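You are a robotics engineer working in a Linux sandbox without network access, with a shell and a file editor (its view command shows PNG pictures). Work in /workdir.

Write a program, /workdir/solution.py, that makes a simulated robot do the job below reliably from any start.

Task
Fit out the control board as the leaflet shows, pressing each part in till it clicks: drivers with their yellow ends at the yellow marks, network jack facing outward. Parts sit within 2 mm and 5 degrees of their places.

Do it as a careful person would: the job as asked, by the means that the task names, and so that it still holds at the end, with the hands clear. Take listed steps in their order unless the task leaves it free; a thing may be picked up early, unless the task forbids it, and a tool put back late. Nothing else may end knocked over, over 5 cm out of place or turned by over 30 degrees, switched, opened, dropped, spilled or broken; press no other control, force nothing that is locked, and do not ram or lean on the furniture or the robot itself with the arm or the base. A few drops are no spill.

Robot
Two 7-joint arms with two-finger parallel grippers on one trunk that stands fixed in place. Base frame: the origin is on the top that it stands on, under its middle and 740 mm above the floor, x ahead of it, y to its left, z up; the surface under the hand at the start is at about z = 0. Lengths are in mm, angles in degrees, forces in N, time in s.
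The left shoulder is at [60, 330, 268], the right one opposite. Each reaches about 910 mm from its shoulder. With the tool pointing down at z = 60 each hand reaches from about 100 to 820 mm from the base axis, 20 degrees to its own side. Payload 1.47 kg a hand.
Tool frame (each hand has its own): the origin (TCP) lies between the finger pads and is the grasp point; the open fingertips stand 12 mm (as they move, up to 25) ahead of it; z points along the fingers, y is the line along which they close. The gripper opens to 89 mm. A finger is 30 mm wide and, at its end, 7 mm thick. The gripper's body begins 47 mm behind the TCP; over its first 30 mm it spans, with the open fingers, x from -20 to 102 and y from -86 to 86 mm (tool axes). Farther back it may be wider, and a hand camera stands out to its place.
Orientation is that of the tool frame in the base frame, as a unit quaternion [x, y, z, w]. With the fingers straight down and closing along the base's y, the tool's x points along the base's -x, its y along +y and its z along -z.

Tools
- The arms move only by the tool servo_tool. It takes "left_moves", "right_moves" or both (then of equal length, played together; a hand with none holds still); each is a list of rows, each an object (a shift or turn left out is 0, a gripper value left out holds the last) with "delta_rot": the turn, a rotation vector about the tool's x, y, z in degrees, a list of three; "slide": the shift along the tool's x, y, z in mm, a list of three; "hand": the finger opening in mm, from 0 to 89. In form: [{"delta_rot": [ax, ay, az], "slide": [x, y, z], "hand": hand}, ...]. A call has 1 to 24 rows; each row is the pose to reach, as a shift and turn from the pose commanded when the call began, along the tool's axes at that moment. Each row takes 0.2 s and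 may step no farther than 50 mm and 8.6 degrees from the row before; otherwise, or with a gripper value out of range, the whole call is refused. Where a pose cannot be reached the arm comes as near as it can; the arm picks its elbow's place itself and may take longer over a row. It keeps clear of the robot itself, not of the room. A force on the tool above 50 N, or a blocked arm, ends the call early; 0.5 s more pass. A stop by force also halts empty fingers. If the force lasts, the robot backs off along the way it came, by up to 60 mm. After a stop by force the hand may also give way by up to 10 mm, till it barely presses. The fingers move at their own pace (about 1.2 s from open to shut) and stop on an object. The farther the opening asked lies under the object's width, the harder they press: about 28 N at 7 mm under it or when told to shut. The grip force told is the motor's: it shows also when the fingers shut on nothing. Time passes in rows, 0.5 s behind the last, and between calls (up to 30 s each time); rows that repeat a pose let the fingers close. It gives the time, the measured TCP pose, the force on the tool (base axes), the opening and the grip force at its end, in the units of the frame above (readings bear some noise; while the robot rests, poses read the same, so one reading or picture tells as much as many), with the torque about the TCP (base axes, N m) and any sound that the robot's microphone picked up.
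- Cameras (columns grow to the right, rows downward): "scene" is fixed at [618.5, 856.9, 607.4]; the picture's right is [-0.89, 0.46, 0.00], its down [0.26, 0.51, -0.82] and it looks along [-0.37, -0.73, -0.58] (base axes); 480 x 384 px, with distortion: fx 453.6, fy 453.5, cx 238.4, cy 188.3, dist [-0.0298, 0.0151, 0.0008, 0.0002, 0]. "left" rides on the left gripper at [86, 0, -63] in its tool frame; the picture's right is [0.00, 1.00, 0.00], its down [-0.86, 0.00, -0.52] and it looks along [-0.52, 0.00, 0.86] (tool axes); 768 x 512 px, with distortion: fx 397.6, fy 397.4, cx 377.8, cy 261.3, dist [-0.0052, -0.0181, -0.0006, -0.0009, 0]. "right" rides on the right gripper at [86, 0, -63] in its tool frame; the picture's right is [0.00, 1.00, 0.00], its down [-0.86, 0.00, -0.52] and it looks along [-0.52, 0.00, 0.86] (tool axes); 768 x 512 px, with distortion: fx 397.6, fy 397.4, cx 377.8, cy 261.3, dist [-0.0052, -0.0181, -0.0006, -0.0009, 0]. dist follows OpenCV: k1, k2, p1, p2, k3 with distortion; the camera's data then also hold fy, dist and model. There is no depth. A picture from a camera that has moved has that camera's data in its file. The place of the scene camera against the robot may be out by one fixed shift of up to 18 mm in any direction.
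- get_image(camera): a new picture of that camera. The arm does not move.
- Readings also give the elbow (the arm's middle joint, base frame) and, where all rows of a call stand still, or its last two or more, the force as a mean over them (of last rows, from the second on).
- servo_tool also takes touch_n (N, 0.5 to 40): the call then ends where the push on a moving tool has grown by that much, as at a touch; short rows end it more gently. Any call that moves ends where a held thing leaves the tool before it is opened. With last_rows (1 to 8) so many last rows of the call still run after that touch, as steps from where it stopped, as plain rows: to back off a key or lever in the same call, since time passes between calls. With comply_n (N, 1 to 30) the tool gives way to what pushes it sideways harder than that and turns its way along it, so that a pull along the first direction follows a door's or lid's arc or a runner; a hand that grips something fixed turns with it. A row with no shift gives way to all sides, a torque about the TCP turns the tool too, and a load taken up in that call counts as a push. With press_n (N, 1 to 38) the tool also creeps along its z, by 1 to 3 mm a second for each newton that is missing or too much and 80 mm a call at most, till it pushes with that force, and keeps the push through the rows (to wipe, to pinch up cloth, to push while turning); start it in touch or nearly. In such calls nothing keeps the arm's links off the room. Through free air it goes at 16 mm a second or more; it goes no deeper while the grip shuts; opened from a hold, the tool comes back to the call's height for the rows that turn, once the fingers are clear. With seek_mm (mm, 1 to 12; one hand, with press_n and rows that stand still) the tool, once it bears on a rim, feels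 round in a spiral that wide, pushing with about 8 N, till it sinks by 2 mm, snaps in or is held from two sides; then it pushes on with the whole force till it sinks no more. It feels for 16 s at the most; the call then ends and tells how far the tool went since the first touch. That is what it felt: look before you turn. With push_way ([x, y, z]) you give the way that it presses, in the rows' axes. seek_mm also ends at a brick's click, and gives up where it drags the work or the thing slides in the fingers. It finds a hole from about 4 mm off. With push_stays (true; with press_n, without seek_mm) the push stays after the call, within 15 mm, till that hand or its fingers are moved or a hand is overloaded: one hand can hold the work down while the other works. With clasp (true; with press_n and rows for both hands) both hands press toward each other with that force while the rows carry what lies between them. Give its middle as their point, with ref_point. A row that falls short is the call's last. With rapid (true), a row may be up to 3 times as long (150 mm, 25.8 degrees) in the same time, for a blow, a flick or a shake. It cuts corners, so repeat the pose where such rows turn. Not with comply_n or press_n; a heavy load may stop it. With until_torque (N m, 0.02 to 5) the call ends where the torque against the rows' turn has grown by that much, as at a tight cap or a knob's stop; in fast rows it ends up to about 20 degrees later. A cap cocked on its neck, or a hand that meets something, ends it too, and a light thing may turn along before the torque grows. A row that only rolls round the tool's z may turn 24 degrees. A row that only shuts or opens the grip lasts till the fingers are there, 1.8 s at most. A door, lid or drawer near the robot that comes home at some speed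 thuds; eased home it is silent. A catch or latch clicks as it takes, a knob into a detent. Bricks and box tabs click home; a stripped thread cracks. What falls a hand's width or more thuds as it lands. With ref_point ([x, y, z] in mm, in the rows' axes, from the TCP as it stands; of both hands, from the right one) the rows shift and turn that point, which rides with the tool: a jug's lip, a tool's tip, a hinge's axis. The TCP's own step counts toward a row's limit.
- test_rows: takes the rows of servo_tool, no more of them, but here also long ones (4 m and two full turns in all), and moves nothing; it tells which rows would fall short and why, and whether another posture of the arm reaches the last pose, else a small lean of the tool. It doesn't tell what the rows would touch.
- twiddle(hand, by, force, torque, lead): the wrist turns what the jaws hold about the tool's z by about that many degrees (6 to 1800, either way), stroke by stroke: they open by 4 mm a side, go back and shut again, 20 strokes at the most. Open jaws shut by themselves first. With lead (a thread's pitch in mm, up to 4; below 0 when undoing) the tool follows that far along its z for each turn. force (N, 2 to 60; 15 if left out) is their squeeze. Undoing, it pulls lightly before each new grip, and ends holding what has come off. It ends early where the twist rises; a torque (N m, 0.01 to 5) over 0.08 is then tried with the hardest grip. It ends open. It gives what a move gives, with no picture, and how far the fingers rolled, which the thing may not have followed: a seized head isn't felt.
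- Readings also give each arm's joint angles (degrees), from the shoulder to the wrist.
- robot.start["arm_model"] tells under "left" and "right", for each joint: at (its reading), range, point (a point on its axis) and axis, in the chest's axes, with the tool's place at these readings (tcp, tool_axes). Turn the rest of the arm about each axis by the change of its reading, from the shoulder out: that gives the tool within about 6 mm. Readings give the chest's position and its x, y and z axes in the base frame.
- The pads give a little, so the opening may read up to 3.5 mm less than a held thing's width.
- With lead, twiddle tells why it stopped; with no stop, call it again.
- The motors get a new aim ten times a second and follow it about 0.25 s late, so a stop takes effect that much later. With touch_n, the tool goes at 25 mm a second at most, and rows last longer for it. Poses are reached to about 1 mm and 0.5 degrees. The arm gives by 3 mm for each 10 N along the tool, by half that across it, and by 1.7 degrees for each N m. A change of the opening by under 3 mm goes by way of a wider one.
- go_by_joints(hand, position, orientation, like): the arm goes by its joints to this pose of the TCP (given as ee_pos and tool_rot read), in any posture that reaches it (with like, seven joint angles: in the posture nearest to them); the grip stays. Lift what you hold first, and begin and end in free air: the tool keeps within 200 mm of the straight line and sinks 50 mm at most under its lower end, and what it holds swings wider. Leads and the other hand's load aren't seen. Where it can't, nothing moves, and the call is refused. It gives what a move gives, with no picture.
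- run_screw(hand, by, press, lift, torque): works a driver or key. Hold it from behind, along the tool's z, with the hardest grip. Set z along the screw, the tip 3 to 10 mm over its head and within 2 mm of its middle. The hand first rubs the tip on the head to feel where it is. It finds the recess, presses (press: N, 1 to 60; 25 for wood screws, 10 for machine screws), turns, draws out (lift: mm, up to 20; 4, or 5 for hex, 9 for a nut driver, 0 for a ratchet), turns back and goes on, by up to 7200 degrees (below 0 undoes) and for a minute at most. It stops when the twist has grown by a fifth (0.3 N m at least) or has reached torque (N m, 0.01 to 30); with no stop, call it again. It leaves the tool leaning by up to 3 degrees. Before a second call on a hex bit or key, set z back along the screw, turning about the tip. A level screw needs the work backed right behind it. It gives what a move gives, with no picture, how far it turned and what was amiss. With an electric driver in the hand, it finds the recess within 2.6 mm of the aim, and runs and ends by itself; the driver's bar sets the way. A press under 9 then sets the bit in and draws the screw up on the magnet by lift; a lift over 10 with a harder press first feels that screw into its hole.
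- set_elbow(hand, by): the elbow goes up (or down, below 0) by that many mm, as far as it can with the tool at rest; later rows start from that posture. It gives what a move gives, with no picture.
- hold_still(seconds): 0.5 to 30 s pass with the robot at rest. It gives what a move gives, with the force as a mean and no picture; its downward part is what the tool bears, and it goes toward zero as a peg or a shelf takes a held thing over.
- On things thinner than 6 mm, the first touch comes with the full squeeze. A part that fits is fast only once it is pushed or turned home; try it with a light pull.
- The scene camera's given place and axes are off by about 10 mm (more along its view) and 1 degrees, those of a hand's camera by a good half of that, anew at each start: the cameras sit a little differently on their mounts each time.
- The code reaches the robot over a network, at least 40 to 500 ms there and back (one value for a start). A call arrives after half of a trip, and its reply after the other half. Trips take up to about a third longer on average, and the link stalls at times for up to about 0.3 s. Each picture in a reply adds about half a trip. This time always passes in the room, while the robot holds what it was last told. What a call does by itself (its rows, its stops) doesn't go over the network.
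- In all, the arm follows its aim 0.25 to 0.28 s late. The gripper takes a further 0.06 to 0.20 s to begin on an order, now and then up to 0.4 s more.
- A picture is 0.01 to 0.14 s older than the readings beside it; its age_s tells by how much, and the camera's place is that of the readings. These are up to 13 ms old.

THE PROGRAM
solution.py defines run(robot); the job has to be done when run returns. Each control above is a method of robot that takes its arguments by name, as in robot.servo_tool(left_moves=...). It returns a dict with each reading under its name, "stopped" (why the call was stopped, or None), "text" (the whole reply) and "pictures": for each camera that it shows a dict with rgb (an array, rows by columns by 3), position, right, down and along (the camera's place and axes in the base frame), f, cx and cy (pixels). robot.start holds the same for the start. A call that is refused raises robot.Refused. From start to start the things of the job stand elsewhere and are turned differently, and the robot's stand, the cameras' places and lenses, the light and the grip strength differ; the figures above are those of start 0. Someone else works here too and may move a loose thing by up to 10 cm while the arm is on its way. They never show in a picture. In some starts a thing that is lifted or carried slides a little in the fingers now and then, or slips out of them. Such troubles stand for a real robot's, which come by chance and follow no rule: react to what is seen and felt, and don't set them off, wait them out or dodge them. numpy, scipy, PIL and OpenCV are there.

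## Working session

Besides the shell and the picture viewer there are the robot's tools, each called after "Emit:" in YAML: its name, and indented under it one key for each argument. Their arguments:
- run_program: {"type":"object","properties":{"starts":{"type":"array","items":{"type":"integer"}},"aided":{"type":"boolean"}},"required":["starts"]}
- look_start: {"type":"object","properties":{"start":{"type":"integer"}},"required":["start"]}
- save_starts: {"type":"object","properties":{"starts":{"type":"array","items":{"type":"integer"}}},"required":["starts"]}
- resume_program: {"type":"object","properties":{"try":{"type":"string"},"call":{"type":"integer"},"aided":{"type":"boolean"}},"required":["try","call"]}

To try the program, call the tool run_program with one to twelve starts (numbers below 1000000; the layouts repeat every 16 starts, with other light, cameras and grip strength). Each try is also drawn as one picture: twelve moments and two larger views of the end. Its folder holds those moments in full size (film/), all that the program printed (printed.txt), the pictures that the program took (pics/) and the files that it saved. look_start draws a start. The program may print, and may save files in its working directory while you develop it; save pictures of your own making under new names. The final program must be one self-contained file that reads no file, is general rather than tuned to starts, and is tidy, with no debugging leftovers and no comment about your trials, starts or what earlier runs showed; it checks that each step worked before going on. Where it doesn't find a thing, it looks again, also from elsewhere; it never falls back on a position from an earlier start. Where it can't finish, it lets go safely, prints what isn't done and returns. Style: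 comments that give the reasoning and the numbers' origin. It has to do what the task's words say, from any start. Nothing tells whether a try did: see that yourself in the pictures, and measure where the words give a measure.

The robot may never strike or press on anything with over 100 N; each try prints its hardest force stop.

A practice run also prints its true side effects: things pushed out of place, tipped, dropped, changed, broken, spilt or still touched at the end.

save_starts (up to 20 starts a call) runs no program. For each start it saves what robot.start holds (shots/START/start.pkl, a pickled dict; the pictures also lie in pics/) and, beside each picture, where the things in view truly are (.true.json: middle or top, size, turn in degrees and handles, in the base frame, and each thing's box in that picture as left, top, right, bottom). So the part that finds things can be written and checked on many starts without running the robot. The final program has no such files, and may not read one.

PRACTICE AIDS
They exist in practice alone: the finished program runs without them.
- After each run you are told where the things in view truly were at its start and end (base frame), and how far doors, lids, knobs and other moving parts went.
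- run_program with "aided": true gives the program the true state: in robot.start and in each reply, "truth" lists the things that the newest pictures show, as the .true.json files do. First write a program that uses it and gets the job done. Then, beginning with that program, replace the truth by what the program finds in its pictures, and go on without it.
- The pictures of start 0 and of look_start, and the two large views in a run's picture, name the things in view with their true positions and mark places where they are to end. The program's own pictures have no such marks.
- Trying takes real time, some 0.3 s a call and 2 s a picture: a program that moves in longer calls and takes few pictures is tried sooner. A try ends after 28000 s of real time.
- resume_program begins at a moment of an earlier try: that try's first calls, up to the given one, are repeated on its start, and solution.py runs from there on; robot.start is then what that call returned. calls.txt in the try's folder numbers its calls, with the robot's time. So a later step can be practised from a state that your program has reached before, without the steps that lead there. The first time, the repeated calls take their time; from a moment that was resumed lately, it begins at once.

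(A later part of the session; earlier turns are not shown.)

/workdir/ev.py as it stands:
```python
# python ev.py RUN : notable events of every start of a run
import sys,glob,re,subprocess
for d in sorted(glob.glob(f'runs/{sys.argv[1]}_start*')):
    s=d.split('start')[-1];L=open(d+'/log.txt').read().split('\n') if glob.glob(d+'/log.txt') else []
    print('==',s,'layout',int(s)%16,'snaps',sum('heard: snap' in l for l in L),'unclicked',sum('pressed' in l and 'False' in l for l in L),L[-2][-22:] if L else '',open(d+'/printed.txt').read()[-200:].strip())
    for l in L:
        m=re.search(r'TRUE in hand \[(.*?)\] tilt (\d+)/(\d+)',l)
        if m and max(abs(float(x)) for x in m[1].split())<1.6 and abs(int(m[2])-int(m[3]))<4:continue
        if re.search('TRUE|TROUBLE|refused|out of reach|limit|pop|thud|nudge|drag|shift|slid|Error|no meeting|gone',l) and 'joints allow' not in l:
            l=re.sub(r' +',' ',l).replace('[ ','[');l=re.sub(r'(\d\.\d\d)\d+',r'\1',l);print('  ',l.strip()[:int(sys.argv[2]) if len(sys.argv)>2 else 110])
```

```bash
                log('slid', arm.force, arm.opening)

    def pick(self, thing, hold):
        """Takes and lifts a part, gently for the first 12 mm, in which it may be caught on something."""
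        arm = hold.arm
        self.take(thing, hold)
        with self.or_leave(thing, hold):
            arm.line(arm.aim.moved(12 * UP), touch_n=DRAG)
        arm.line(arm.aim.moved(LIFT - 12 * UP))
        arm.check_load()

    def refit(self, arm, cameras):
        """Measures how the part sits in the hand: it can slide along the pads and turn between them, no more."""
        photos = [self.lookout.photo(camera) for camera in cameras]
        arm.check_load()
        thing, axes = arm.load, np.kron(np.eye(2), arm.pose.R)
        prior = axes @ np.diag(1 / np.square([0.7, 0.7, 0.7, 0.5, 1.5, 0.5])) @ axes.T
        looks = [self.scene.look(photo, [thing]) for photo in photos]
        match = Match(thing.shape, looks, thing.pose, prior, (4, 3, 2, 1.5))
        change = axes.T @ match.pose.since(thing.pose)
        log('refit', change, round(match.score), round(match.area), round(match.support, 2))
        thing.pose = thing.pose.moved(axes @ (change * [1, 0, 1, 0, 1, 0]))
        arm.grasp = arm.grasp._replace(pose=thing.pose.inv() * arm.pose)

    def hand_over(self, thing, plan):
        giver, taker, grasp = plan.pick.arm, plan.fitting.arm, plan.fitting.grasp
        meetings = self.planner.meetings(plan.pick._replace(grasp=giver.grasp), plan.fitting, thing)
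        for _, mine, theirs in islice(meetings, 4):
            try:
                giver.go(mine)
                self.refit(giver, [giver])
                taker.travel(taker.chain.solve([thing.pose * grasp.pose * BACK], theirs)[0])
                break
            except NoWay:
                log('no meeting', np.degrees(mine), np.degrees(theirs))
                continue
        else:
            raise Trouble('the hands find no place to meet')
        self.refit(giver, [taker, giver])
        for _ in range(8):  # if the part sits deeper in the giver's fingers than planned, the taker bites less
            if hand_gaps([giver.grasp], grasp)[0] > 0.4:
                break
            grasp = grasp._replace(pose=grasp.pose * Pose([0, 0, -0.3]))
        else:
            raise Trouble(f'the {thing.kind.name} leaves no room for the other hand')
        self.close_on(taker, thing, grasp, 4)
        giver.let_go(giver.grasp.width + 7)

    def press_home(self, hold):
        """Presses the held part into its seat till it clicks, lets go and looks at it."""
        arm, seat, thing = hold.arm, hold.place, hold.arm.load
        arm.go(arm.chain.solve([(seat * arm.grasp.pose).moved(LIFT)], hold.q)[0])
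        entry = self.scene.entry(thing, seat)
        for _ in range(3):
            self.refit(arm, [arm])
            goal, arm.clicked = seat * arm.grasp.pose, False
            # A part that has slid down in the fingers meets its socket early, so the last millimetres go by touch.
            arm.settle(goal.moved(UP * (entry + 6)), 0.6, touch_n=TOUCH)
            if arm.slide(goal.moved(UP * (entry + 2)), touch_n=5) and np.linalg.norm(arm.force) < 3:
                arm.settle(arm.aim, 0.6)
            log('entry', entry, arm.pose.since(goal), arm.force)
            for _ in range(3):  # a seek may end part of the way down
                sunk = arm.seek(PRESS)
                log('pressed', arm.pose.since(goal), arm.force, arm.clicked)
                if arm.clicked or sunk < 3 or arm.pose.p[2] < goal.p[2]:
                    break
            if arm.clicked:
                break
            arm.line(arm.aim.moved(15 * UP))  # straight out of the socket first
            arm.line(goal.moved(LIFT))
        else:
            raise Trouble(f'the {thing.kind.name} does not click in')
        arm.let_go(arm.grasp.width + 2 * hold.spare)
        thing.pose, thing.seated = seat, True
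        photo = self.lookout.photo(arm)
        self.scene.update(photo)
        self.lookout.inspect([thing], [photo])

    def set_down(self, hold):
        arm, thing = hold.arm, hold.arm.load
        arm.go(arm.chain.solve([(hold.place * arm.grasp.pose).moved(LIFT)], hold.q)[0])
        self.refit(arm, [arm])
        arm.slide(hold.place * arm.grasp.pose, touch_n=3)
        arm.let_go(arm.grasp.width + 10)
        self.scene.lose(thing)

    # Making room

    def shift(self, thing, limit=np.inf):
        """Takes a part to a better place; False if no grasp clearly cheaper than the limit does that."""
        pick, set_down = self.planner.shifting(thing) or (None, None)
        if pick is None or pick.cost > limit - 0.5:
            return False
        if set_down:
            self.pick(thing, pick)
            self.set_down(set_down)
        else:
            self.take(thing, pick)
            pick.arm.let_go(pick.grasp.width + 2 * pick.spare)
            self.scene.lose(thing)
        return True

    def nudge(self, thing):
        """Pushes a part out of a tight place; False if there is no way to."""
        hold = None if self.scene.pinned(thing) else self.planner.nudging(thing)
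        if hold is None:
            return False
        log('nudge', thing.kind.name, show(hold))
        arm, tool = hold.arm, thing.pose * hold.grasp.pose
        self.approach(thing, hold)
        with self.or_leave(thing, hold):
            arm.settle(tool * Pose([0, 0, -24]), 1.0, opening=0)
            arm.settle(tool, 0.5, touch_n=TOUCH)
            arm.line(tool.moved(hold.way), step=4, touch_n=TOUCH)
            arm.line(arm.aim.moved(LIFT - 2 * unit(hold.way)), opening=20)
        thing.pose = thing.pose.moved(hold.way)
        self.scene.lose(thing)
        return True

    def clear_board(self):
        """Takes off the board those loose parts that the steps before their own would hem in."""
        scene = self.scene
        self.lookout.examine_all(lambda place: scene.on_board(place, 10))
        for thing in [thing for thing in scene.loose() if scene.on_board(thing.middle, 10)]:
            earlier = takewhile(lambda step: step[0] is not thing.kind, STEPS)
            imagined = [Thing(kind, scene.board * Pose(place)) for kind, place in earlier]
            scene.things += imagined
            plan = self.planner.fitting(thing, scene.board * Pose(STEPS[len(imagined)][1]))
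            scene.things = [other for other in scene.things if other not in imagined]
            if (plan is None or plan.cost > RISKY) and not self.shift(thing):
                self.nudge(thing)

    # The steps

    def install(self, kind, place):
        """Fits a part, or makes one move that prepares for it."""
        scene, seat = self.scene, self.scene.board * Pose(place)
        thing = self.lookout.find(kind)
        self.lookout.examine_all(lambda spot: min(apart(spot, thing.middle), apart(spot, seat.p)) < 60)  # a hand's room
        if thing not in scene.things:
            return
        others, needed = [other for other in scene.loose() if other is not thing], placed(kind.shape.bulk, seat)[None]
        blocking = [other for other in others if clearance(needed, placed(other.shape.bulk, other.pose))[0] < 1]
        plan = None if blocking else self.planner.fitting(thing, seat)
        if plan is None:
            nearby = [other for other in others if min(apart(other.middle, thing.middle), apart(other.middle, seat.p)) < 50]
            if not any(move(other) for move in (self.shift, self.nudge) for other in blocking or [thing] + nearby):
                raise Trouble(f'the {kind.name} cannot be taken hold of')
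        elif plan.cost <= RISKY or not self.shift(thing, plan.pick.cost):
            self.pick(thing, plan.pick)
            if plan.fitting.arm is not plan.pick.arm:
                self.hand_over(thing, plan)
            self.press_home(plan.fitting)

    def recover(self):
        """Frees the hands: a part that is gone may lie anywhere, and one still held is put down on a free spot."""
        scene = self.scene
        for arm in sorted(self.arms, key=lambda arm: arm.load is not None):  # an empty hand makes way first
            arm.aim = arm.pose
            if arm.load:
                arm.read(self.robot.hold_still(seconds=1))  # time for empty fingers to shut
            if arm.load and not arm.pinches(arm.grasp):
                scene.lose(arm.load)
                scene.unseen, arm.load = scene.cells(450), None
                arm.grip(10)
            if arm.room_for(arm.q, np.vstack([scene.obstacles(), LOW, arm.other.body()]))[0] < 3:
                arm.slide(arm.aim.moved(LIFT) if arm.load else arm.aim * BACK)
        for arm in self.arms:
            if arm.load:
                hold = self.planner.set_down(arm, arm.load, arm.grasp)
                if hold is None:
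                    raise Trouble(f'there is no place to put the {arm.load.kind.name} down')
                self.set_down(hold)

    def persist(self, attempts, action, *arguments):
        """Does something, freeing the hands first; True once it has passed without a trouble."""
        for _ in range(attempts):
            try:
                self.recover()
                action(*arguments)
                return True
            except (Trouble, self.robot.Refused) as trouble:
                self.trouble = trouble
                log('TROUBLE', trouble)
        return False

    def open_steps(self):
        taken = [self.scene.board.inv()(thing.pose.p) for thing in self.scene.fitted()]
        return [(kind, place) for kind, place in STEPS if not any(apart(np.array(place), other) < 1 for other in taken)]

    def work(self):
        """Always the leaflet's first open step. The board is looked over before the cover goes on, and at the end."""
        if not self.persist(2, self.lookout.get_bearings):
            return
        self.persist(3, self.clear_board)
        attempts = Counter()
        while (steps := self.open_steps()) and attempts[steps[0]] < ATTEMPTS:
            log('=====', steps[0][0].name, steps[0][1])
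            attempts[steps[0]] += 1
            self.persist(1, self.install, *steps[0])
            left = self.open_steps()
            if left != steps and (not left or left[0][0] is FUSE_COVER):
                self.persist(2, self.lookout.check_board)

    def finish(self):
        """Leaves the hands empty and clear, and tells what is not done."""
        for arm in self.arms:
            self.persist(3, arm.park)
            if arm.load:  # no free spot could be reached, so it goes down on what is under it
                with suppress(Trouble, self.robot.Refused):
                    arm.slide(arm.aim.moved(-UP * arm.load.floor), touch_n=3)
                    arm.let_go(arm.grasp.width + 10)
        if steps := self.open_steps():
            print('Not fitted:', ', '.join(kind.name for kind, _ in steps), f'({self.trouble})')


def run(robot):
    job = Job(robot)
    job.work()
    job.finish()
E
python - <<'E'
s=open('/workdir/src/motion.py').read()
s=s.replace('''    def pinches(self, grasp):''','''    def let_go(self, opening):
        """Opens only as far as there is room, and backs off."""
        if self.load:
            self.load.held, self.load = self.other.load is self.load, None
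        self.grip(opening)
        self.line(self.aim * BACK)

    def pinches(self, grasp):''')
s+='''
    def go(self, goal):
        """Travels with the other arm parked; if this one bars the other's way, it parks first."""
        try:
            self.other.park()
        except NoWay:
            self.park()
            self.other.park()
        self.travel(goal)
'''
open('/workdir/src/motion.py','w').write(s)
s=open('/workdir/src/g.py').read()
open('/workdir/src/g.py','w').write(s.replace('import contextmanager','import contextmanager, suppress'))
E
cat > build.py <<'E'
# python build.py [dev] : writes solution.py, self-contained or with the logging wrapper
import re,sys
dev=len(sys.argv)>1
parts=[open(f'/workdir/src/{n}.py').read() for n in 'g models edges vision motion scene plan job'.split()]
if not dev:parts=[re.sub(r'^ *log\(.*\n','',p.split('#DEV')[0],flags=re.M) for p in parts]
src='\n\n'.join(re.sub(r'^from (g|models|edges|vision|motion|scene|plan|job) import \*\n','',p,flags=re.M).strip('\n')+'\n' for p in parts)
if dev:src='import sys;sys.path[:0]=["/workdir"];import dev\n'+src+'\n_run=run\ndef run(robot):dev.wrap(robot,_run,globals())\n'
compile(src,'solution.py','exec')
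open('/workdir/solution.py','w').write(src)
E
sed -i 's/def refit(self,arm,photos):/def refit(self,arm,photos):\n        if not self.robot.truth:return old(self,arm,photos)/' dev.py
cat > cmp.py <<'E'
# python cmp.py RUN_START : replays a recorded try on the present code and reports where the calls differ
import sys;sys.path[:0]=['/workdir/src','/workdir']
from replay import *
def flat(x):
    if isinstance(x,dict):return [v for k in sorted(x) for v in flat(x[k])]
    if isinstance(x,(list,tuple)):return [v for y in x for v in flat(y)]
    return [] if isinstance(x,str) else [float(x)]
class C(Replay):
    def __getattr__(s,name):
        f=Replay.__getattr__(s,name)
        def call(**k):
            if s.n<len(s.calls):
                a,b=flat(k),flat(s.calls[s.n][1])
                if len(a)!=len(b) or a and np.abs(np.array(a)-b).max()>0.05:raise End(f'differs at {s.n+1}/{len(s.calls)} {name} {str(k)[:300]} | {str(s.calls[s.n][:2])[:300]}')
            return f(**k)
        return call
import job
for r in sys.argv[1:]:
    R=C('runs/'+r.replace('_','_start'));L=[];job.log.sink=lambda *a:L.append((R.n,*a))
    try:job.run(R);print(r,'same to the end',R.n,len(R.calls))
    except End as e:print(r,e,*[str(l)[:250] for l in L[-2:]],sep='\n  ')
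E
python build.py && awk 'length>120' solution.py | wc -l && wc -l solution.py && (python cmp.py 025_16 025_22 025_25 025_20 > o1.txt 2>&1 & python cmp.py 025_28 025_31 025_23 025_21 > o2.txt 2>&1; wait; cat o1.txt o2.txt)
```

```text
12
2151 solution.py
025_16 same to the end 325 325
025_22 same to the end 334 334
025_25
  differs at 376/400 go_by_joints {'hand': 'right', 'position': [208.7722245124275, 267.21003442833944, 91.18981615224635], 'like': [76.03032990884775, 36.22127630228164, 0.0, 89.20153421870899, 0.006347627662539619, 54.56791828532122, 96.36270591778849], 'orientation': [0.9843012230034424, -0.1764967421613706, 8.611776643814636e-06 | ('go_by_joints', {'hand': 'right', 'position': [202.77015254628049, 269.4340234988074, 91.18981593128154], 'like': [76.62178234454684, 36.36521176483134, 0.0, 88.96172773128121, 0.006293666740395879, 54.66379560761668, 96.95420115093998], 'orientation': [0.984301223003354, -0.17649674216108202, 8.60
  (374, 'identify', array([198.25, 272.46,  10.81]), 'terminal block', [202.8 269.5   0. ] [-20.3   0.    0. ] score 501 area 700 support 0.83)
  (374, 'plan', 'terminal block', (2.2, 'r c0.8 w12.8 a168 b10.3 lev0.1 sp5 tilt0 tcp[ 6.4 -0.  36.1] q[76. 41.  0. 91.  0. 48. 96.] ', 'r c1.3 w12.8 a168 b10.3 lev0.1 sp5 tilt0 tcp[ 6.4 -0.  36.1] q[  67.   31.    0.  104.    0.   44. -158.] '))
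025_20
  differs at 189/489 go_by_joints {'hand': 'right', 'position': [96.59781356006344, 72.08361460478272, 75.38209252528384], 'like': [78.74658387180617, 26.075576473266803, 0.0, 109.0629873253037, 10.810553997757811, 78.60759011340363, 13.335551108718509], 'orientation': [0.8257227623111136, 0.4772402597721491, -0.26034858355638574, 0 | ('go_by_joints', {'hand': 'right', 'position': [94.25222224251144, 77.05824830099723, 71.36704725583974], 'like': [82.68534170667186, 28.591569632159942, 0.0, 105.60198675099863, 4.430805221994647, 80.58575073707532, 95.54159838410689], 'orientation': [0.9456153298294225, -0.12404802143462433, -0.03
  (188, 'plan', 'blue fuse', None)
  (188, 'nudge', 'blue fuse', 'r c-1.3 w0.0 a0 b0.0 lev0.0 sp0 tilt35 tcp[-27.8 -14.6  20.7] q[ 80.  27.   0. 117.  12.  70.  12.] [31. 54. -0.]')
025_28 same to the end 338 338
025_31 same to the end 340 340
025_23 same to the end 369 369
025_21
  differs at 61/444 servo_tool {'right_moves': [{'slide': [-1.163042520870988, -1.0834740180265214, 0.13741641436676133], 'delta_rot': [0.11267375454061507, -0.16348200047781422, 0.13140945110811822]}, {'slide': [-2.326085041741976, -2.166948036053043, 0.27483282873352266], 'delta_rot': [0.22534750908123027, -0.3269640009556288,  | ('servo_tool', {'right_moves': [{'slide': [0.0, 0.0, 0.0], 'delta_rot': [0.0, 0.0, 0.0], 'hand': 14.7}, {'slide': [0.0, 0.0, 0.0], 'delta_rot': [0.0, 0.0, 0.0], 'hand': 14.7}]})
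  (50, 'confirm', 'red fuse', array([ 0.11, -0.03,  0.34, -0.08, -1.18,  1.01]), 'off 0.23 score 123 area 99 support 0.73')
  (58, 'closed', 'right', 5.1, 4.7, array([-0.39,  0.  ,  0.03]), array([ 0. , -0.5, -0.3]))
```

```bash
cd /workdir && python build.py dev
```

```text
(no output)
```

Emit:
run_program:
  starts: [33,34,35,36,37,40,42,43,45,46]

```text
start 33: the program ran to its end; ended at 534 s after 354 calls; force stops 0; side effects: none; picture: runs/026_start33/film.png
truly, at the start (base frame, mm): blue motor driver middle [452.0, 512.0, 11.0], turned 69.0 degrees; blue motor driver middle [414.0, 321.0, 11.0], turned 98.0 degrees; blue motor driver middle [578.0, 197.0, 11.0], turned -42.0 degrees; red motor driver middle [506.0, 330.0, 11.0], turned -149.0 degrees; network module middle [454.0, 113.0, 12.0], turned 101.0 degrees; red fuse middle [402.0, 60.0, 2.0], turned 98.0 degrees; blue fuse middle [407.0, 151.0, 2.0], turned -60.0 degrees; fuse cover middle [293.0, -48.0, 13.0], turned -28.0 degrees; terminal block middle [221.0, 350.0, 11.0], turned -6.0 degrees; terminal block middle [528.0, 217.0, 11.0], turned -162.0 degrees; control board leaflet middle [572.0, 1.0, 133.0], turned -135.0 degrees; fuse rack middle [194.0, 88.0, 7.0], turned -135.0 degrees
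truly, at the end (base frame, mm): blue motor driver middle [411.0, 243.0, 29.0], turned -134.0 degrees; blue motor driver middle [390.0, 221.0, 29.0], turned -135.0 degrees; blue motor driver middle [368.0, 200.0, 29.0], turned -135.0 degrees; red motor driver middle [347.0, 179.0, 29.0], turned -135.0 degrees; network module middle [341.0, 243.0, 29.0], turned -134.0 degrees; red fuse middle [382.0, 287.0, 29.0], turned 45.0 degrees; blue fuse middle [368.0, 273.0, 29.0], turned -135.0 degrees; fuse cover middle [375.0, 280.0, 29.0], turned 45.0 degrees; terminal block middle [284.0, 198.0, 28.0], turned -134.0 degrees; terminal block middle [305.0, 219.0, 28.0], turned -135.0 degrees

start 34: the program ran to its end; ended at 609 s after 361 calls; force stops 0; side effects: none; picture: runs/026_start34/film.png
truly, at the start (base frame, mm): blue motor driver middle [279.0, 417.0, 11.0], turned 14.0 degrees; blue motor driver middle [269.0, 306.0, 11.0], turned 53.0 degrees; blue motor driver middle [558.0, 325.0, 11.0], turned -3.0 degrees; red motor driver middle [571.0, 269.0, 11.0], turned -169.0 degrees; network module middle [502.0, 390.0, 12.0], turned -35.0 degrees; red fuse middle [559.0, 206.0, 2.0], turned 173.0 degrees; blue fuse middle [423.0, 48.0, 2.0], turned -30.0 degrees; fuse cover middle [154.0, 239.0, 13.0], turned -47.0 degrees; terminal block middle [465.0, 151.0, 11.0], turned -20.0 degrees; terminal block middle [321.0, -4.0, 11.0], turned -155.0 degrees; control board leaflet middle [572.0, 1.0, 133.0], turned -135.0 degrees; fuse rack middle [194.0, 88.0, 7.0], turned -135.0 degrees
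truly, at the end (base frame, mm): blue motor driver middle [411.0, 243.0, 29.0], turned -135.0 degrees; blue motor driver middle [390.0, 221.0, 29.0], turned -135.0 degrees; blue motor driver middle [368.0, 200.0, 29.0], turned -135.0 degrees; red motor driver middle [347.0, 179.0, 29.0], turned -135.0 degrees; network module middle [341.0, 243.0, 30.0], turned -135.0 degrees; red fuse middle [382.0, 287.0, 28.0], turned -135.0 degrees; blue fuse middle [368.0, 273.0, 28.0], turned 45.0 degrees; fuse cover middle [375.0, 280.0, 29.0], turned -135.0 degrees; terminal block middle [284.0, 198.0, 28.0], turned -135.0 degrees; terminal block middle [305.0, 219.0, 28.0], turned -135.0 degrees

start 35: the program ran to its end; ended at 894 s after 492 calls; force stops 0; side effects: none; picture: runs/026_start35/film.png
truly, at the start (base frame, mm): blue motor driver middle [454.0, 416.0, 11.0], turned -4.0 degrees; blue motor driver middle [502.0, 340.0, 11.0], turned 78.0 degrees; blue motor driver middle [485.0, 290.0, 11.0], turned -162.0 degrees; red motor driver middle [561.0, 287.0, 11.0], turned -13.0 degrees; network module middle [366.0, 547.0, 12.0], turned 71.0 degrees; red fuse middle [246.0, -103.0, 2.0], turned -67.0 degrees; blue fuse middle [390.0, 11.0, 2.0], turned -12.0 degrees; fuse cover middle [434.0, 92.0, 13.0], turned -67.0 degrees; terminal block middle [385.0, 117.0, 11.0], turned -35.0 degrees; control board leaflet middle [561.0, -27.0, 133.0], turned -135.0 degrees
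truly, at the end (base frame, mm): blue motor driver middle [390.0, 221.0, 29.0], turned -134.0 degrees; blue motor driver middle [368.0, 200.0, 29.0], turned -135.0 degrees; blue motor driver middle [411.0, 243.0, 29.0], turned -135.0 degrees; red motor driver middle [347.0, 179.0, 29.0], turned -135.0 degrees; network module middle [341.0, 243.0, 29.0], turned -135.0 degrees; red fuse middle [382.0, 287.0, 28.0], turned 45.0 degrees; blue fuse middle [368.0, 273.0, 28.0], turned -135.0 degrees; fuse cover middle [375.0, 280.0, 29.0], turned 45.0 degrees; terminal block middle [284.0, 198.0, 28.0], turned -135.0 degrees; terminal block middle [305.0, 219.0, 28.0], turned -135.0 degrees; control board leaflet middle [561.0, -27.0, 133.0], turned -135.0 degrees

start 36: the program ran to its end; ended at 720 s after 391 calls; force stops 0; side effects: none; picture: runs/026_start36/film.png
truly, at the start (base frame, mm): blue motor driver middle [572.0, 487.0, 11.0], turned 150.0 degrees; blue motor driver middle [327.0, 434.0, 11.0], turned 174.0 degrees; blue motor driver middle [584.0, 366.0, 11.0], turned 38.0 degrees; red motor driver middle [293.0, 371.0, 11.0], turned -127.0 degrees; network module middle [392.0, 147.0, 12.0], turned 16.0 degrees; red fuse middle [192.0, 283.0, 2.0], turned 74.0 degrees; blue fuse middle [90.0, 60.0, 2.0], turned -64.0 degrees; fuse cover middle [510.0, 259.0, 13.0], turned 81.0 degrees; terminal block middle [278.0, 128.0, 8.0], turned 46.0 degrees; terminal block middle [359.0, 90.0, 11.0], turned 104.0 degrees; control board leaflet middle [554.0, -2.0, 133.0], turned -134.0 degrees; fuse rack middle [240.0, 76.0, 7.0], turned -128.0 degrees
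truly, at the end (base frame, mm): blue motor driver middle [368.0, 200.0, 29.0], turned -135.0 degrees; blue motor driver middle [390.0, 221.0, 29.0], turned -136.0 degrees; blue motor driver middle [411.0, 243.0, 29.0], turned -135.0 degrees; red motor driver middle [347.0, 179.0, 29.0], turned -135.0 degrees; network module middle [341.0, 243.0, 29.0], turned -135.0 degrees; red fuse middle [382.0, 287.0, 28.0], turned 45.0 degrees; blue fuse middle [368.0, 273.0, 28.0], turned 45.0 degrees; fuse cover middle [375.0, 280.0, 29.0], turned 45.0 degrees; terminal block middle [284.0, 198.0, 28.0], turned -135.0 degrees; terminal block middle [305.0, 219.0, 28.0], turned -135.0 degrees; control board leaflet middle [554.0, -2.0, 133.0], turned -134.0 degrees

start 37: the program ran to its end; ended at 714 s after 426 calls; force stops 0; side effects: none; picture: runs/026_start37/film.png
truly, at the start (base frame, mm): blue motor driver middle [384.0, 237.0, 11.0], turned -131.0 degrees; blue motor driver middle [275.0, 293.0, 11.0], turned -78.0 degrees; blue motor driver middle [509.0, 241.0, 11.0], turned 113.0 degrees; red motor driver middle [470.0, 176.0, 11.0], turned 158.0 degrees; network module middle [381.0, 97.0, 12.0], turned 16.0 degrees; red fuse middle [277.0, 209.0, 18.0], turned -68.0 degrees; blue fuse middle [218.0, 141.0, 18.0], turned -117.0 degrees; fuse cover middle [351.0, 5.0, 13.0], turned -55.0 degrees; terminal block middle [276.0, 0.0, 11.0], turned 154.0 degrees; terminal block middle [337.0, 105.0, 7.0], turned -51.0 degrees; control board leaflet middle [506.0, -64.0, 133.0], turned -135.0 degrees
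truly, at the end (base frame, mm): blue motor driver middle [319.0, 151.0, 29.0], turned -135.0 degrees; blue motor driver middle [340.0, 172.0, 29.0], turned -135.0 degrees; blue motor driver middle [298.0, 129.0, 29.0], turned -135.0 degrees; red motor driver middle [276.0, 108.0, 29.0], turned -135.0 degrees; network module middle [270.0, 173.0, 30.0], turned -135.0 degrees; red fuse middle [311.0, 217.0, 28.0], turned -135.0 degrees; blue fuse middle [297.0, 202.0, 29.0], turned -135.0 degrees; fuse cover middle [304.0, 209.0, 29.0], turned -136.0 degrees; terminal block middle [214.0, 127.0, 28.0], turned -135.0 degrees; terminal block middle [235.0, 148.0, 28.0], turned -135.0 degrees; control board leaflet middle [506.0, -64.0, 133.0], turned -135.0 degrees

start 40: the program ran to its end; ended at 519 s after 316 calls; force stops 0; side effects: none; picture: runs/026_start40/film.png
truly, at the start (base frame, mm): blue motor driver middle [453.0, 488.0, 11.0], turned -58.0 degrees; blue motor driver middle [354.0, 363.0, 11.0], turned -99.0 degrees; blue motor driver middle [683.0, 360.0, 11.0], turned -7.0 degrees; red motor driver middle [579.0, 259.0, 11.0], turned 51.0 degrees; network module middle [479.0, 239.0, 12.0], turned -66.0 degrees; red fuse middle [472.0, 340.0, 2.0], turned -120.0 degrees; blue fuse middle [257.0, 17.0, 2.0], turned -27.0 degrees; fuse cover middle [209.0, 190.0, 13.0], turned -59.0 degrees; terminal block middle [321.0, 315.0, 11.0], turned 177.0 degrees; terminal block middle [338.0, 14.0, 11.0], turned -31.0 degrees; control board leaflet middle [565.0, 4.0, 133.0], turned -134.0 degrees; fuse rack middle [194.0, 88.0, 7.0], turned -135.0 degrees
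truly, at the end (base frame, mm): blue motor driver middle [411.0, 243.0, 29.0], turned -135.0 degrees; blue motor driver middle [390.0, 221.0, 29.0], turned -135.0 degrees; blue motor driver middle [368.0, 200.0, 29.0], turned -135.0 degrees; red motor driver middle [347.0, 179.0, 29.0], turned -135.0 degrees; network module middle [341.0, 243.0, 29.0], turned -135.0 degrees; red fuse middle [382.0, 287.0, 28.0], turned -135.0 degrees; blue fuse middle [368.0, 273.0, 29.0], turned -135.0 degrees; fuse cover middle [375.0, 280.0, 29.0], turned 45.0 degrees; terminal block middle [305.0, 219.0, 28.0], turned -135.0 degrees; terminal block middle [284.0, 198.0, 28.0], turned -135.0 degrees

start 42: the program ran to its end; ended at 693 s after 453 calls; force stops 0; side effects: none; picture: runs/026_start42/film.png
truly, at the start (base frame, mm): blue motor driver middle [660.0, 323.0, 11.0], turned -11.0 degrees; blue motor driver middle [515.0, 193.0, 11.0], turned -87.0 degrees; blue motor driver middle [638.0, 237.0, 11.0], turned 128.0 degrees; red motor driver middle [529.0, 351.0, 11.0], turned 139.0 degrees; network module middle [527.0, 252.0, 12.0], turned -127.0 degrees; red fuse middle [234.0, 159.0, 9.0], turned -105.0 degrees; blue fuse middle [331.0, 108.0, 8.0], turned 118.0 degrees; fuse cover middle [293.0, 323.0, 13.0], turned 172.0 degrees; terminal block middle [133.0, 237.0, 11.0], turned 43.0 degrees; terminal block middle [422.0, 66.0, 11.0], turned 134.0 degrees; control board leaflet middle [516.0, -42.0, 133.0], turned -139.0 degrees; fuse rack middle [194.0, 88.0, 7.0], turned -135.0 degrees
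truly, at the end (base frame, mm): blue motor driver middle [411.0, 243.0, 29.0], turned -135.0 degrees; blue motor driver middle [390.0, 221.0, 29.0], turned -135.0 degrees; blue motor driver middle [368.0, 200.0, 29.0], turned -135.0 degrees; red motor driver middle [347.0, 179.0, 29.0], turned -135.0 degrees; network module middle [341.0, 243.0, 29.0], turned -135.0 degrees; red fuse middle [382.0, 287.0, 28.0], turned -135.0 degrees; blue fuse middle [368.0, 272.0, 29.0], turned -135.0 degrees; fuse cover middle [375.0, 280.0, 29.0], turned -135.0 degrees; terminal block middle [284.0, 198.0, 28.0], turned -135.0 degrees; terminal block middle [305.0, 219.0, 28.0], turned -135.0 degrees; control board leaflet middle [516.0, -42.0, 133.0], turned -139.0 degrees

start 43: the program ran to its end; ended at 619 s after 363 calls; force stops 0; side effects: none; picture: runs/026_start43/film.png
truly, at the start (base frame, mm): blue motor driver middle [402.0, 186.0, 11.0], turned 3.0 degrees; blue motor driver middle [315.0, 334.0, 11.0], turned 19.0 degrees; blue motor driver middle [419.0, 269.0, 11.0], turned 132.0 degrees; red motor driver middle [334.0, 85.0, 11.0], turned -89.0 degrees; network module middle [373.0, 123.0, 12.0], turned -55.0 degrees; red fuse middle [15.0, 159.0, 2.0], turned -179.0 degrees; blue fuse middle [168.0, -113.0, 2.0], turned 107.0 degrees; fuse cover middle [244.0, -79.0, 13.0], turned -82.0 degrees; terminal block middle [212.0, -38.0, 11.0], turned -134.0 degrees; terminal block middle [176.0, 207.0, 11.0], turned 106.0 degrees; control board leaflet middle [510.0, 31.0, 133.0], turned -134.0 degrees
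truly, at the end (base frame, mm): blue motor driver middle [298.0, 129.0, 29.0], turned -135.0 degrees; blue motor driver middle [319.0, 151.0, 29.0], turned -135.0 degrees; blue motor driver middle [340.0, 172.0, 29.0], turned -135.0 degrees; red motor driver middle [276.0, 108.0, 29.0], turned -135.0 degrees; network module middle [270.0, 172.0, 30.0], turned -135.0 degrees; red fuse middle [311.0, 217.0, 28.0], turned -135.0 degrees; blue fuse middle [297.0, 203.0, 28.0], turned -135.0 degrees; fuse cover middle [304.0, 209.0, 29.0], turned -135.0 degrees; terminal block middle [235.0, 148.0, 28.0], turned -135.0 degrees; terminal block middle [214.0, 127.0, 28.0], turned -135.0 degrees; control board leaflet middle [510.0, 31.0, 133.0], turned -134.0 degrees

start 45: the program ran to its end; ended at 543 s after 329 calls; force stops 0; side effects: none; picture: runs/026_start45/film.png
truly, at the start (base frame, mm): blue motor driver middle [498.0, 254.0, 11.0], turned 1.0 degrees; blue motor driver middle [534.0, 215.0, 11.0], turned 63.0 degrees; red motor driver middle [472.0, 217.0, 11.0], turned 36.0 degrees; network module middle [317.0, 67.0, 12.0], turned 135.0 degrees; red fuse middle [200.0, 31.0, 2.0], turned 36.0 degrees; blue fuse middle [260.0, -13.0, 2.0], turned 42.0 degrees; fuse cover middle [387.0, 49.0, 13.0], turned -154.0 degrees; terminal block middle [173.0, -88.0, 11.0], turned 101.0 degrees; terminal block middle [99.0, -147.0, 11.0], turned -10.0 degrees; control board leaflet middle [536.0, -31.0, 133.0], turned -136.0 degrees
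truly, at the end (base frame, mm): blue motor driver middle [319.0, 151.0, 29.0], turned -135.0 degrees; blue motor driver middle [340.0, 172.0, 29.0], turned -135.0 degrees; blue motor driver middle [298.0, 129.0, 29.0], turned -135.0 degrees; red motor driver middle [276.0, 108.0, 29.0], turned -135.0 degrees; network module middle [270.0, 172.0, 29.0], turned -135.0 degrees; red fuse middle [311.0, 217.0, 28.0], turned -135.0 degrees; blue fuse middle [297.0, 203.0, 28.0], turned 45.0 degrees; fuse cover middle [304.0, 209.0, 29.0], turned 45.0 degrees; terminal block middle [235.0, 148.0, 28.0], turned -135.0 degrees; terminal block middle [214.0, 127.0, 28.0], turned -135.0 degrees; control board leaflet middle [536.0, -31.0, 133.0], turned -136.0 degrees

start 46: the program ran to its end; ended at 568 s after 383 calls; force stops 0; side effects: none; picture: runs/026_start46/film.png
truly, at the start (base frame, mm): blue motor driver middle [522.0, 440.0, 11.0], turned 9.0 degrees; blue motor driver middle [470.0, 325.0, 11.0], turned -66.0 degrees; blue motor driver middle [535.0, 334.0, 11.0], turned -147.0 degrees; red motor driver middle [558.0, 256.0, 11.0], turned -121.0 degrees; network module middle [472.0, 494.0, 12.0], turned 68.0 degrees; red fuse middle [191.0, 32.0, 2.0], turned 85.0 degrees; blue fuse middle [484.0, 168.0, 2.0], turned -174.0 degrees; fuse cover middle [108.0, 217.0, 13.0], turned 9.0 degrees; terminal block middle [428.0, 101.0, 11.0], turned 102.0 degrees; terminal block middle [293.0, 324.0, 11.0], turned 107.0 degrees; control board leaflet middle [542.0, -16.0, 133.0], turned -137.0 degrees; fuse rack middle [176.0, 108.0, 7.0], turned -112.0 degrees
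truly, at the end (base frame, mm): blue motor driver middle [368.0, 200.0, 29.0], turned -135.0 degrees; blue motor driver middle [411.0, 243.0, 29.0], turned -135.0 degrees; blue motor driver middle [390.0, 221.0, 29.0], turned -135.0 degrees; red motor driver middle [347.0, 179.0, 29.0], turned -135.0 degrees; network module middle [341.0, 243.0, 29.0], turned -135.0 degrees; red fuse middle [382.0, 287.0, 28.0], turned 45.0 degrees; blue fuse middle [368.0, 273.0, 28.0], turned -135.0 degrees; fuse cover middle [375.0, 280.0, 29.0], turned 45.0 degrees; terminal block middle [305.0, 219.0, 28.0], turned -135.0 degrees; terminal block middle [284.0, 198.0, 28.0], turned -135.0 degrees; control board leaflet middle [542.0, -16.0, 133.0], turned -137.0 degrees
```

```bash
cd /workdir && python ev.py 026 135
```

```text
== 33 layout 1 snaps 10 unclicked 0 354 END cpu 52 mem 221 
   250.3 #166 shift blue fuse r c1.7 w19.0 a45 b3.9 lev0.1 sp5 tilt0 tcp[-23.3 0. 21.3] q[53. 38. 0. 99. 0. 44. -67.] r c0.0 w19.0 a45 b3.
   332.0 #220 refused [271.6 289.3 221.1] [135.3 0. 180. ] [-119. -21. -6. 21. 29. -39. 282.]
   332.0 #221 refused [172.7 185.6 255.3] [-64.8 17.6 -161.4] [-59. -10. -3. 10. 14. -20. 141.]
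== 34 layout 2 snaps 10 unclicked 0 361 END cpu 54 mem 224 
   375.1 #218 shift red fuse l c2.2 w19.0 a34 b3.3 lev0.7 sp5 tilt7 tcp[25.3 0. 9.8] q[14. 24. 0. 125. -2. 24. 10.] l c0.2 w19.0 a34 b3.3 
   464.9 #275 refused [384. 284.8 141. ] [134.9 0. -180. ] [48. -22. 7. -5. -41. -29. 199.]
== 35 layout 3 snaps 10 unclicked 0 92 END cpu 111 mem 219 
   104.3 #58 TROUBLE the left hand did not arrive: stopped (left hand): the held thing left the tool; the commanded pose is now the measur
   130.4 #73 TROUBLE the blue driver slipped out
   373.0 #205 TROUBLE the left hand did not arrive: stopped (left hand): the held thing left the tool; the commanded pose is now the measu
   429.0 #234 TROUBLE the fingers missed the network module
   434.2 #237 refused [316.7 40.8 150.7] [120. -0.4 180. ] [83. -46. -1. 35. -24. -61. 338.]
   434.2 #238 refused [380.7 239.9 104.4] [-5.7 36.3 169.3] [41. -23. -1. 18. -12. -30. 169.]
   500.8 #269 TROUBLE the fingers missed the network module
   545.6 #291 refused [511.6 345. 76.1] [-117.3 -60.9 -178.8] [-74. 51. 3. -52. 37. 53. -262.]
   572.7 #305 refused [345.7 238.7 102.8] [135.1 -0. 180. ] [6. -12. 2. 10. -11. 31. -235.]
   688.3 #371 refused [75.5 135.1 79.2] [-172.6 -38.6 176.6] [23. 37. -4. -44. 40. 29. -260.]
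   695.9 #373 TROUBLE the right hand did not arrive: stopped (right hand): the held thing left the tool; the commanded pose is now the mea
== 36 layout 4 snaps 10 unclicked 0 391 END cpu 60 mem 223 
   311.8 #164 nudge blue fuse r c-1.3 w0.0 a0 b0.0 lev0.0 sp0 tilt35 tcp[-27.8 -14.6 20.6] q[80. 27. 0. 117. 12. 70. 13.] [34. 59. -0.]
   410.4 #218 shift red fuse l c4.2 w19.0 a15 b2.5 lev0.8 sp5 tilt45 tcp[26.9 0. 9.5] q[63. -7. 0. 172. -35. 57. 167.] l c1.5 w19.0 a15 b2
   434.2 #232 refused [121.7 70.8 75.3] [150. -45. -180.] [-4. 31. -2. -35. 50. 6. -324.]
   434.2 #233 refused [146.6 193.9 74.9] [-67. 41.1 -179.2] [-2. 16. -1. -17. 25. 3. -162.]
   440.2 #236 refused [121.7 70.8 75.3] [150. -45. -180.] [-1. 15. -2. -17. 25. 3. -161.]
   691.4 #375 refused [274.4 188.6 97.5] [44.9 -0. 180. ] [67. -48. -2. 33. -26. -40. 245.]
== 37 layout 5 snaps 10 unclicked 0 426 END cpu 60 mem 218 
   72.0 #40 shift red fuse r c1.3 w4.7 a86 b6.2 lev2.6 sp5 tilt0 tcp[0. -10.9 37.7] q[69. 33. 0. 103. -0. 44. 46.] [-13. 9. 0.] r c0.0 w4.
   92.4 #51 slid [0.3 0.2 0.7] 5.1
   105.2 #59 drag blue fuse r c4.0 w4.7 a17 b1.7 lev3.8 sp5 tilt7 tcp[0. -3.9 43. ] q[74. 21. 0. 121. -11. 40. 109.] [-20. 20. 0.] [-6.46 
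   127.1 #72 slid [7.6 -4.3 1.2] 5.2
   386.7 #227 slid [0.2 -0.3 0.9] 5.0
   657.0 #387 TROUBLE the fingers missed the terminal block
== 40 layout 8 snaps 10 unclicked 0 316 END cpu 48 mem 220 
== 42 layout 10 snaps 10 unclicked 0 453 END cpu 68 mem 225 
   81.8 #50 TROUBLE the left hand did not arrive: stopped (left hand): the held thing left the tool; the commanded pose is now the measure
   228.2 #145 refused [361.5 207. 100.4] [-45.1 0. -180. ] [6. -18. -8. 18. 11. 33. 269.]
   362.9 #237 shift blue fuse r c1.9 w19.0 a42 b5.4 lev0.0 sp5 tilt0 tcp[-23.1 0. 9.8] q[57. 25. 0. 120. 0. 35. -61.] r c0.0 w19.0 a42 b5.
   606.8 #397 TROUBLE the left hand did not arrive: stopped (left hand): the held thing left the tool; the commanded pose is now the measu
== 43 layout 11 snaps 10 unclicked 0 363 END cpu 52 mem 218 
   292.6 #171 no meeting [-1.78 33.14 0. 99.75 4.03 107.9 22.87] [65.99 32.3 0. 98.15 -32.96 21.86 -7.8 ]
   356.5 #211 shift red fuse l c3.3 w19.0 a15 b2.9 lev0.7 sp5 tilt25 tcp[-27.4 0. 16.6] q[125. -19. 0. 175. -29. 44. -28.] l c1.4 w19.0 a1
== 45 layout 13 snaps 10 unclicked 0 329 END cpu 51 mem 216 
   265.9 #157 refused [301.6 332.7 95.9] [-126.3 -67.8 163.3] [-77. 32. -4. -16. 16. 52. -269.]
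   315.2 #185 shift red fuse l c1.6 w19.0 a47 b3.7 lev0.3 sp5 tilt0 tcp[23.7 0. 10.3] q[65. 0. 0. 158. -0. 22. -79.] l c0.0 w19.0 a47 b3.7
== 46 layout 14 snaps 10 unclicked 0 383 END cpu 50 mem 216 
   332.4 #225 shift red fuse l c1.6 w19.0 a47 b3.7 lev0.3 sp5 tilt0 tcp[23.6 0. 13.8] q[67. -0. 0. 158. -0. 22. -29.] l c0.0 w19.0 a47 b3.
```

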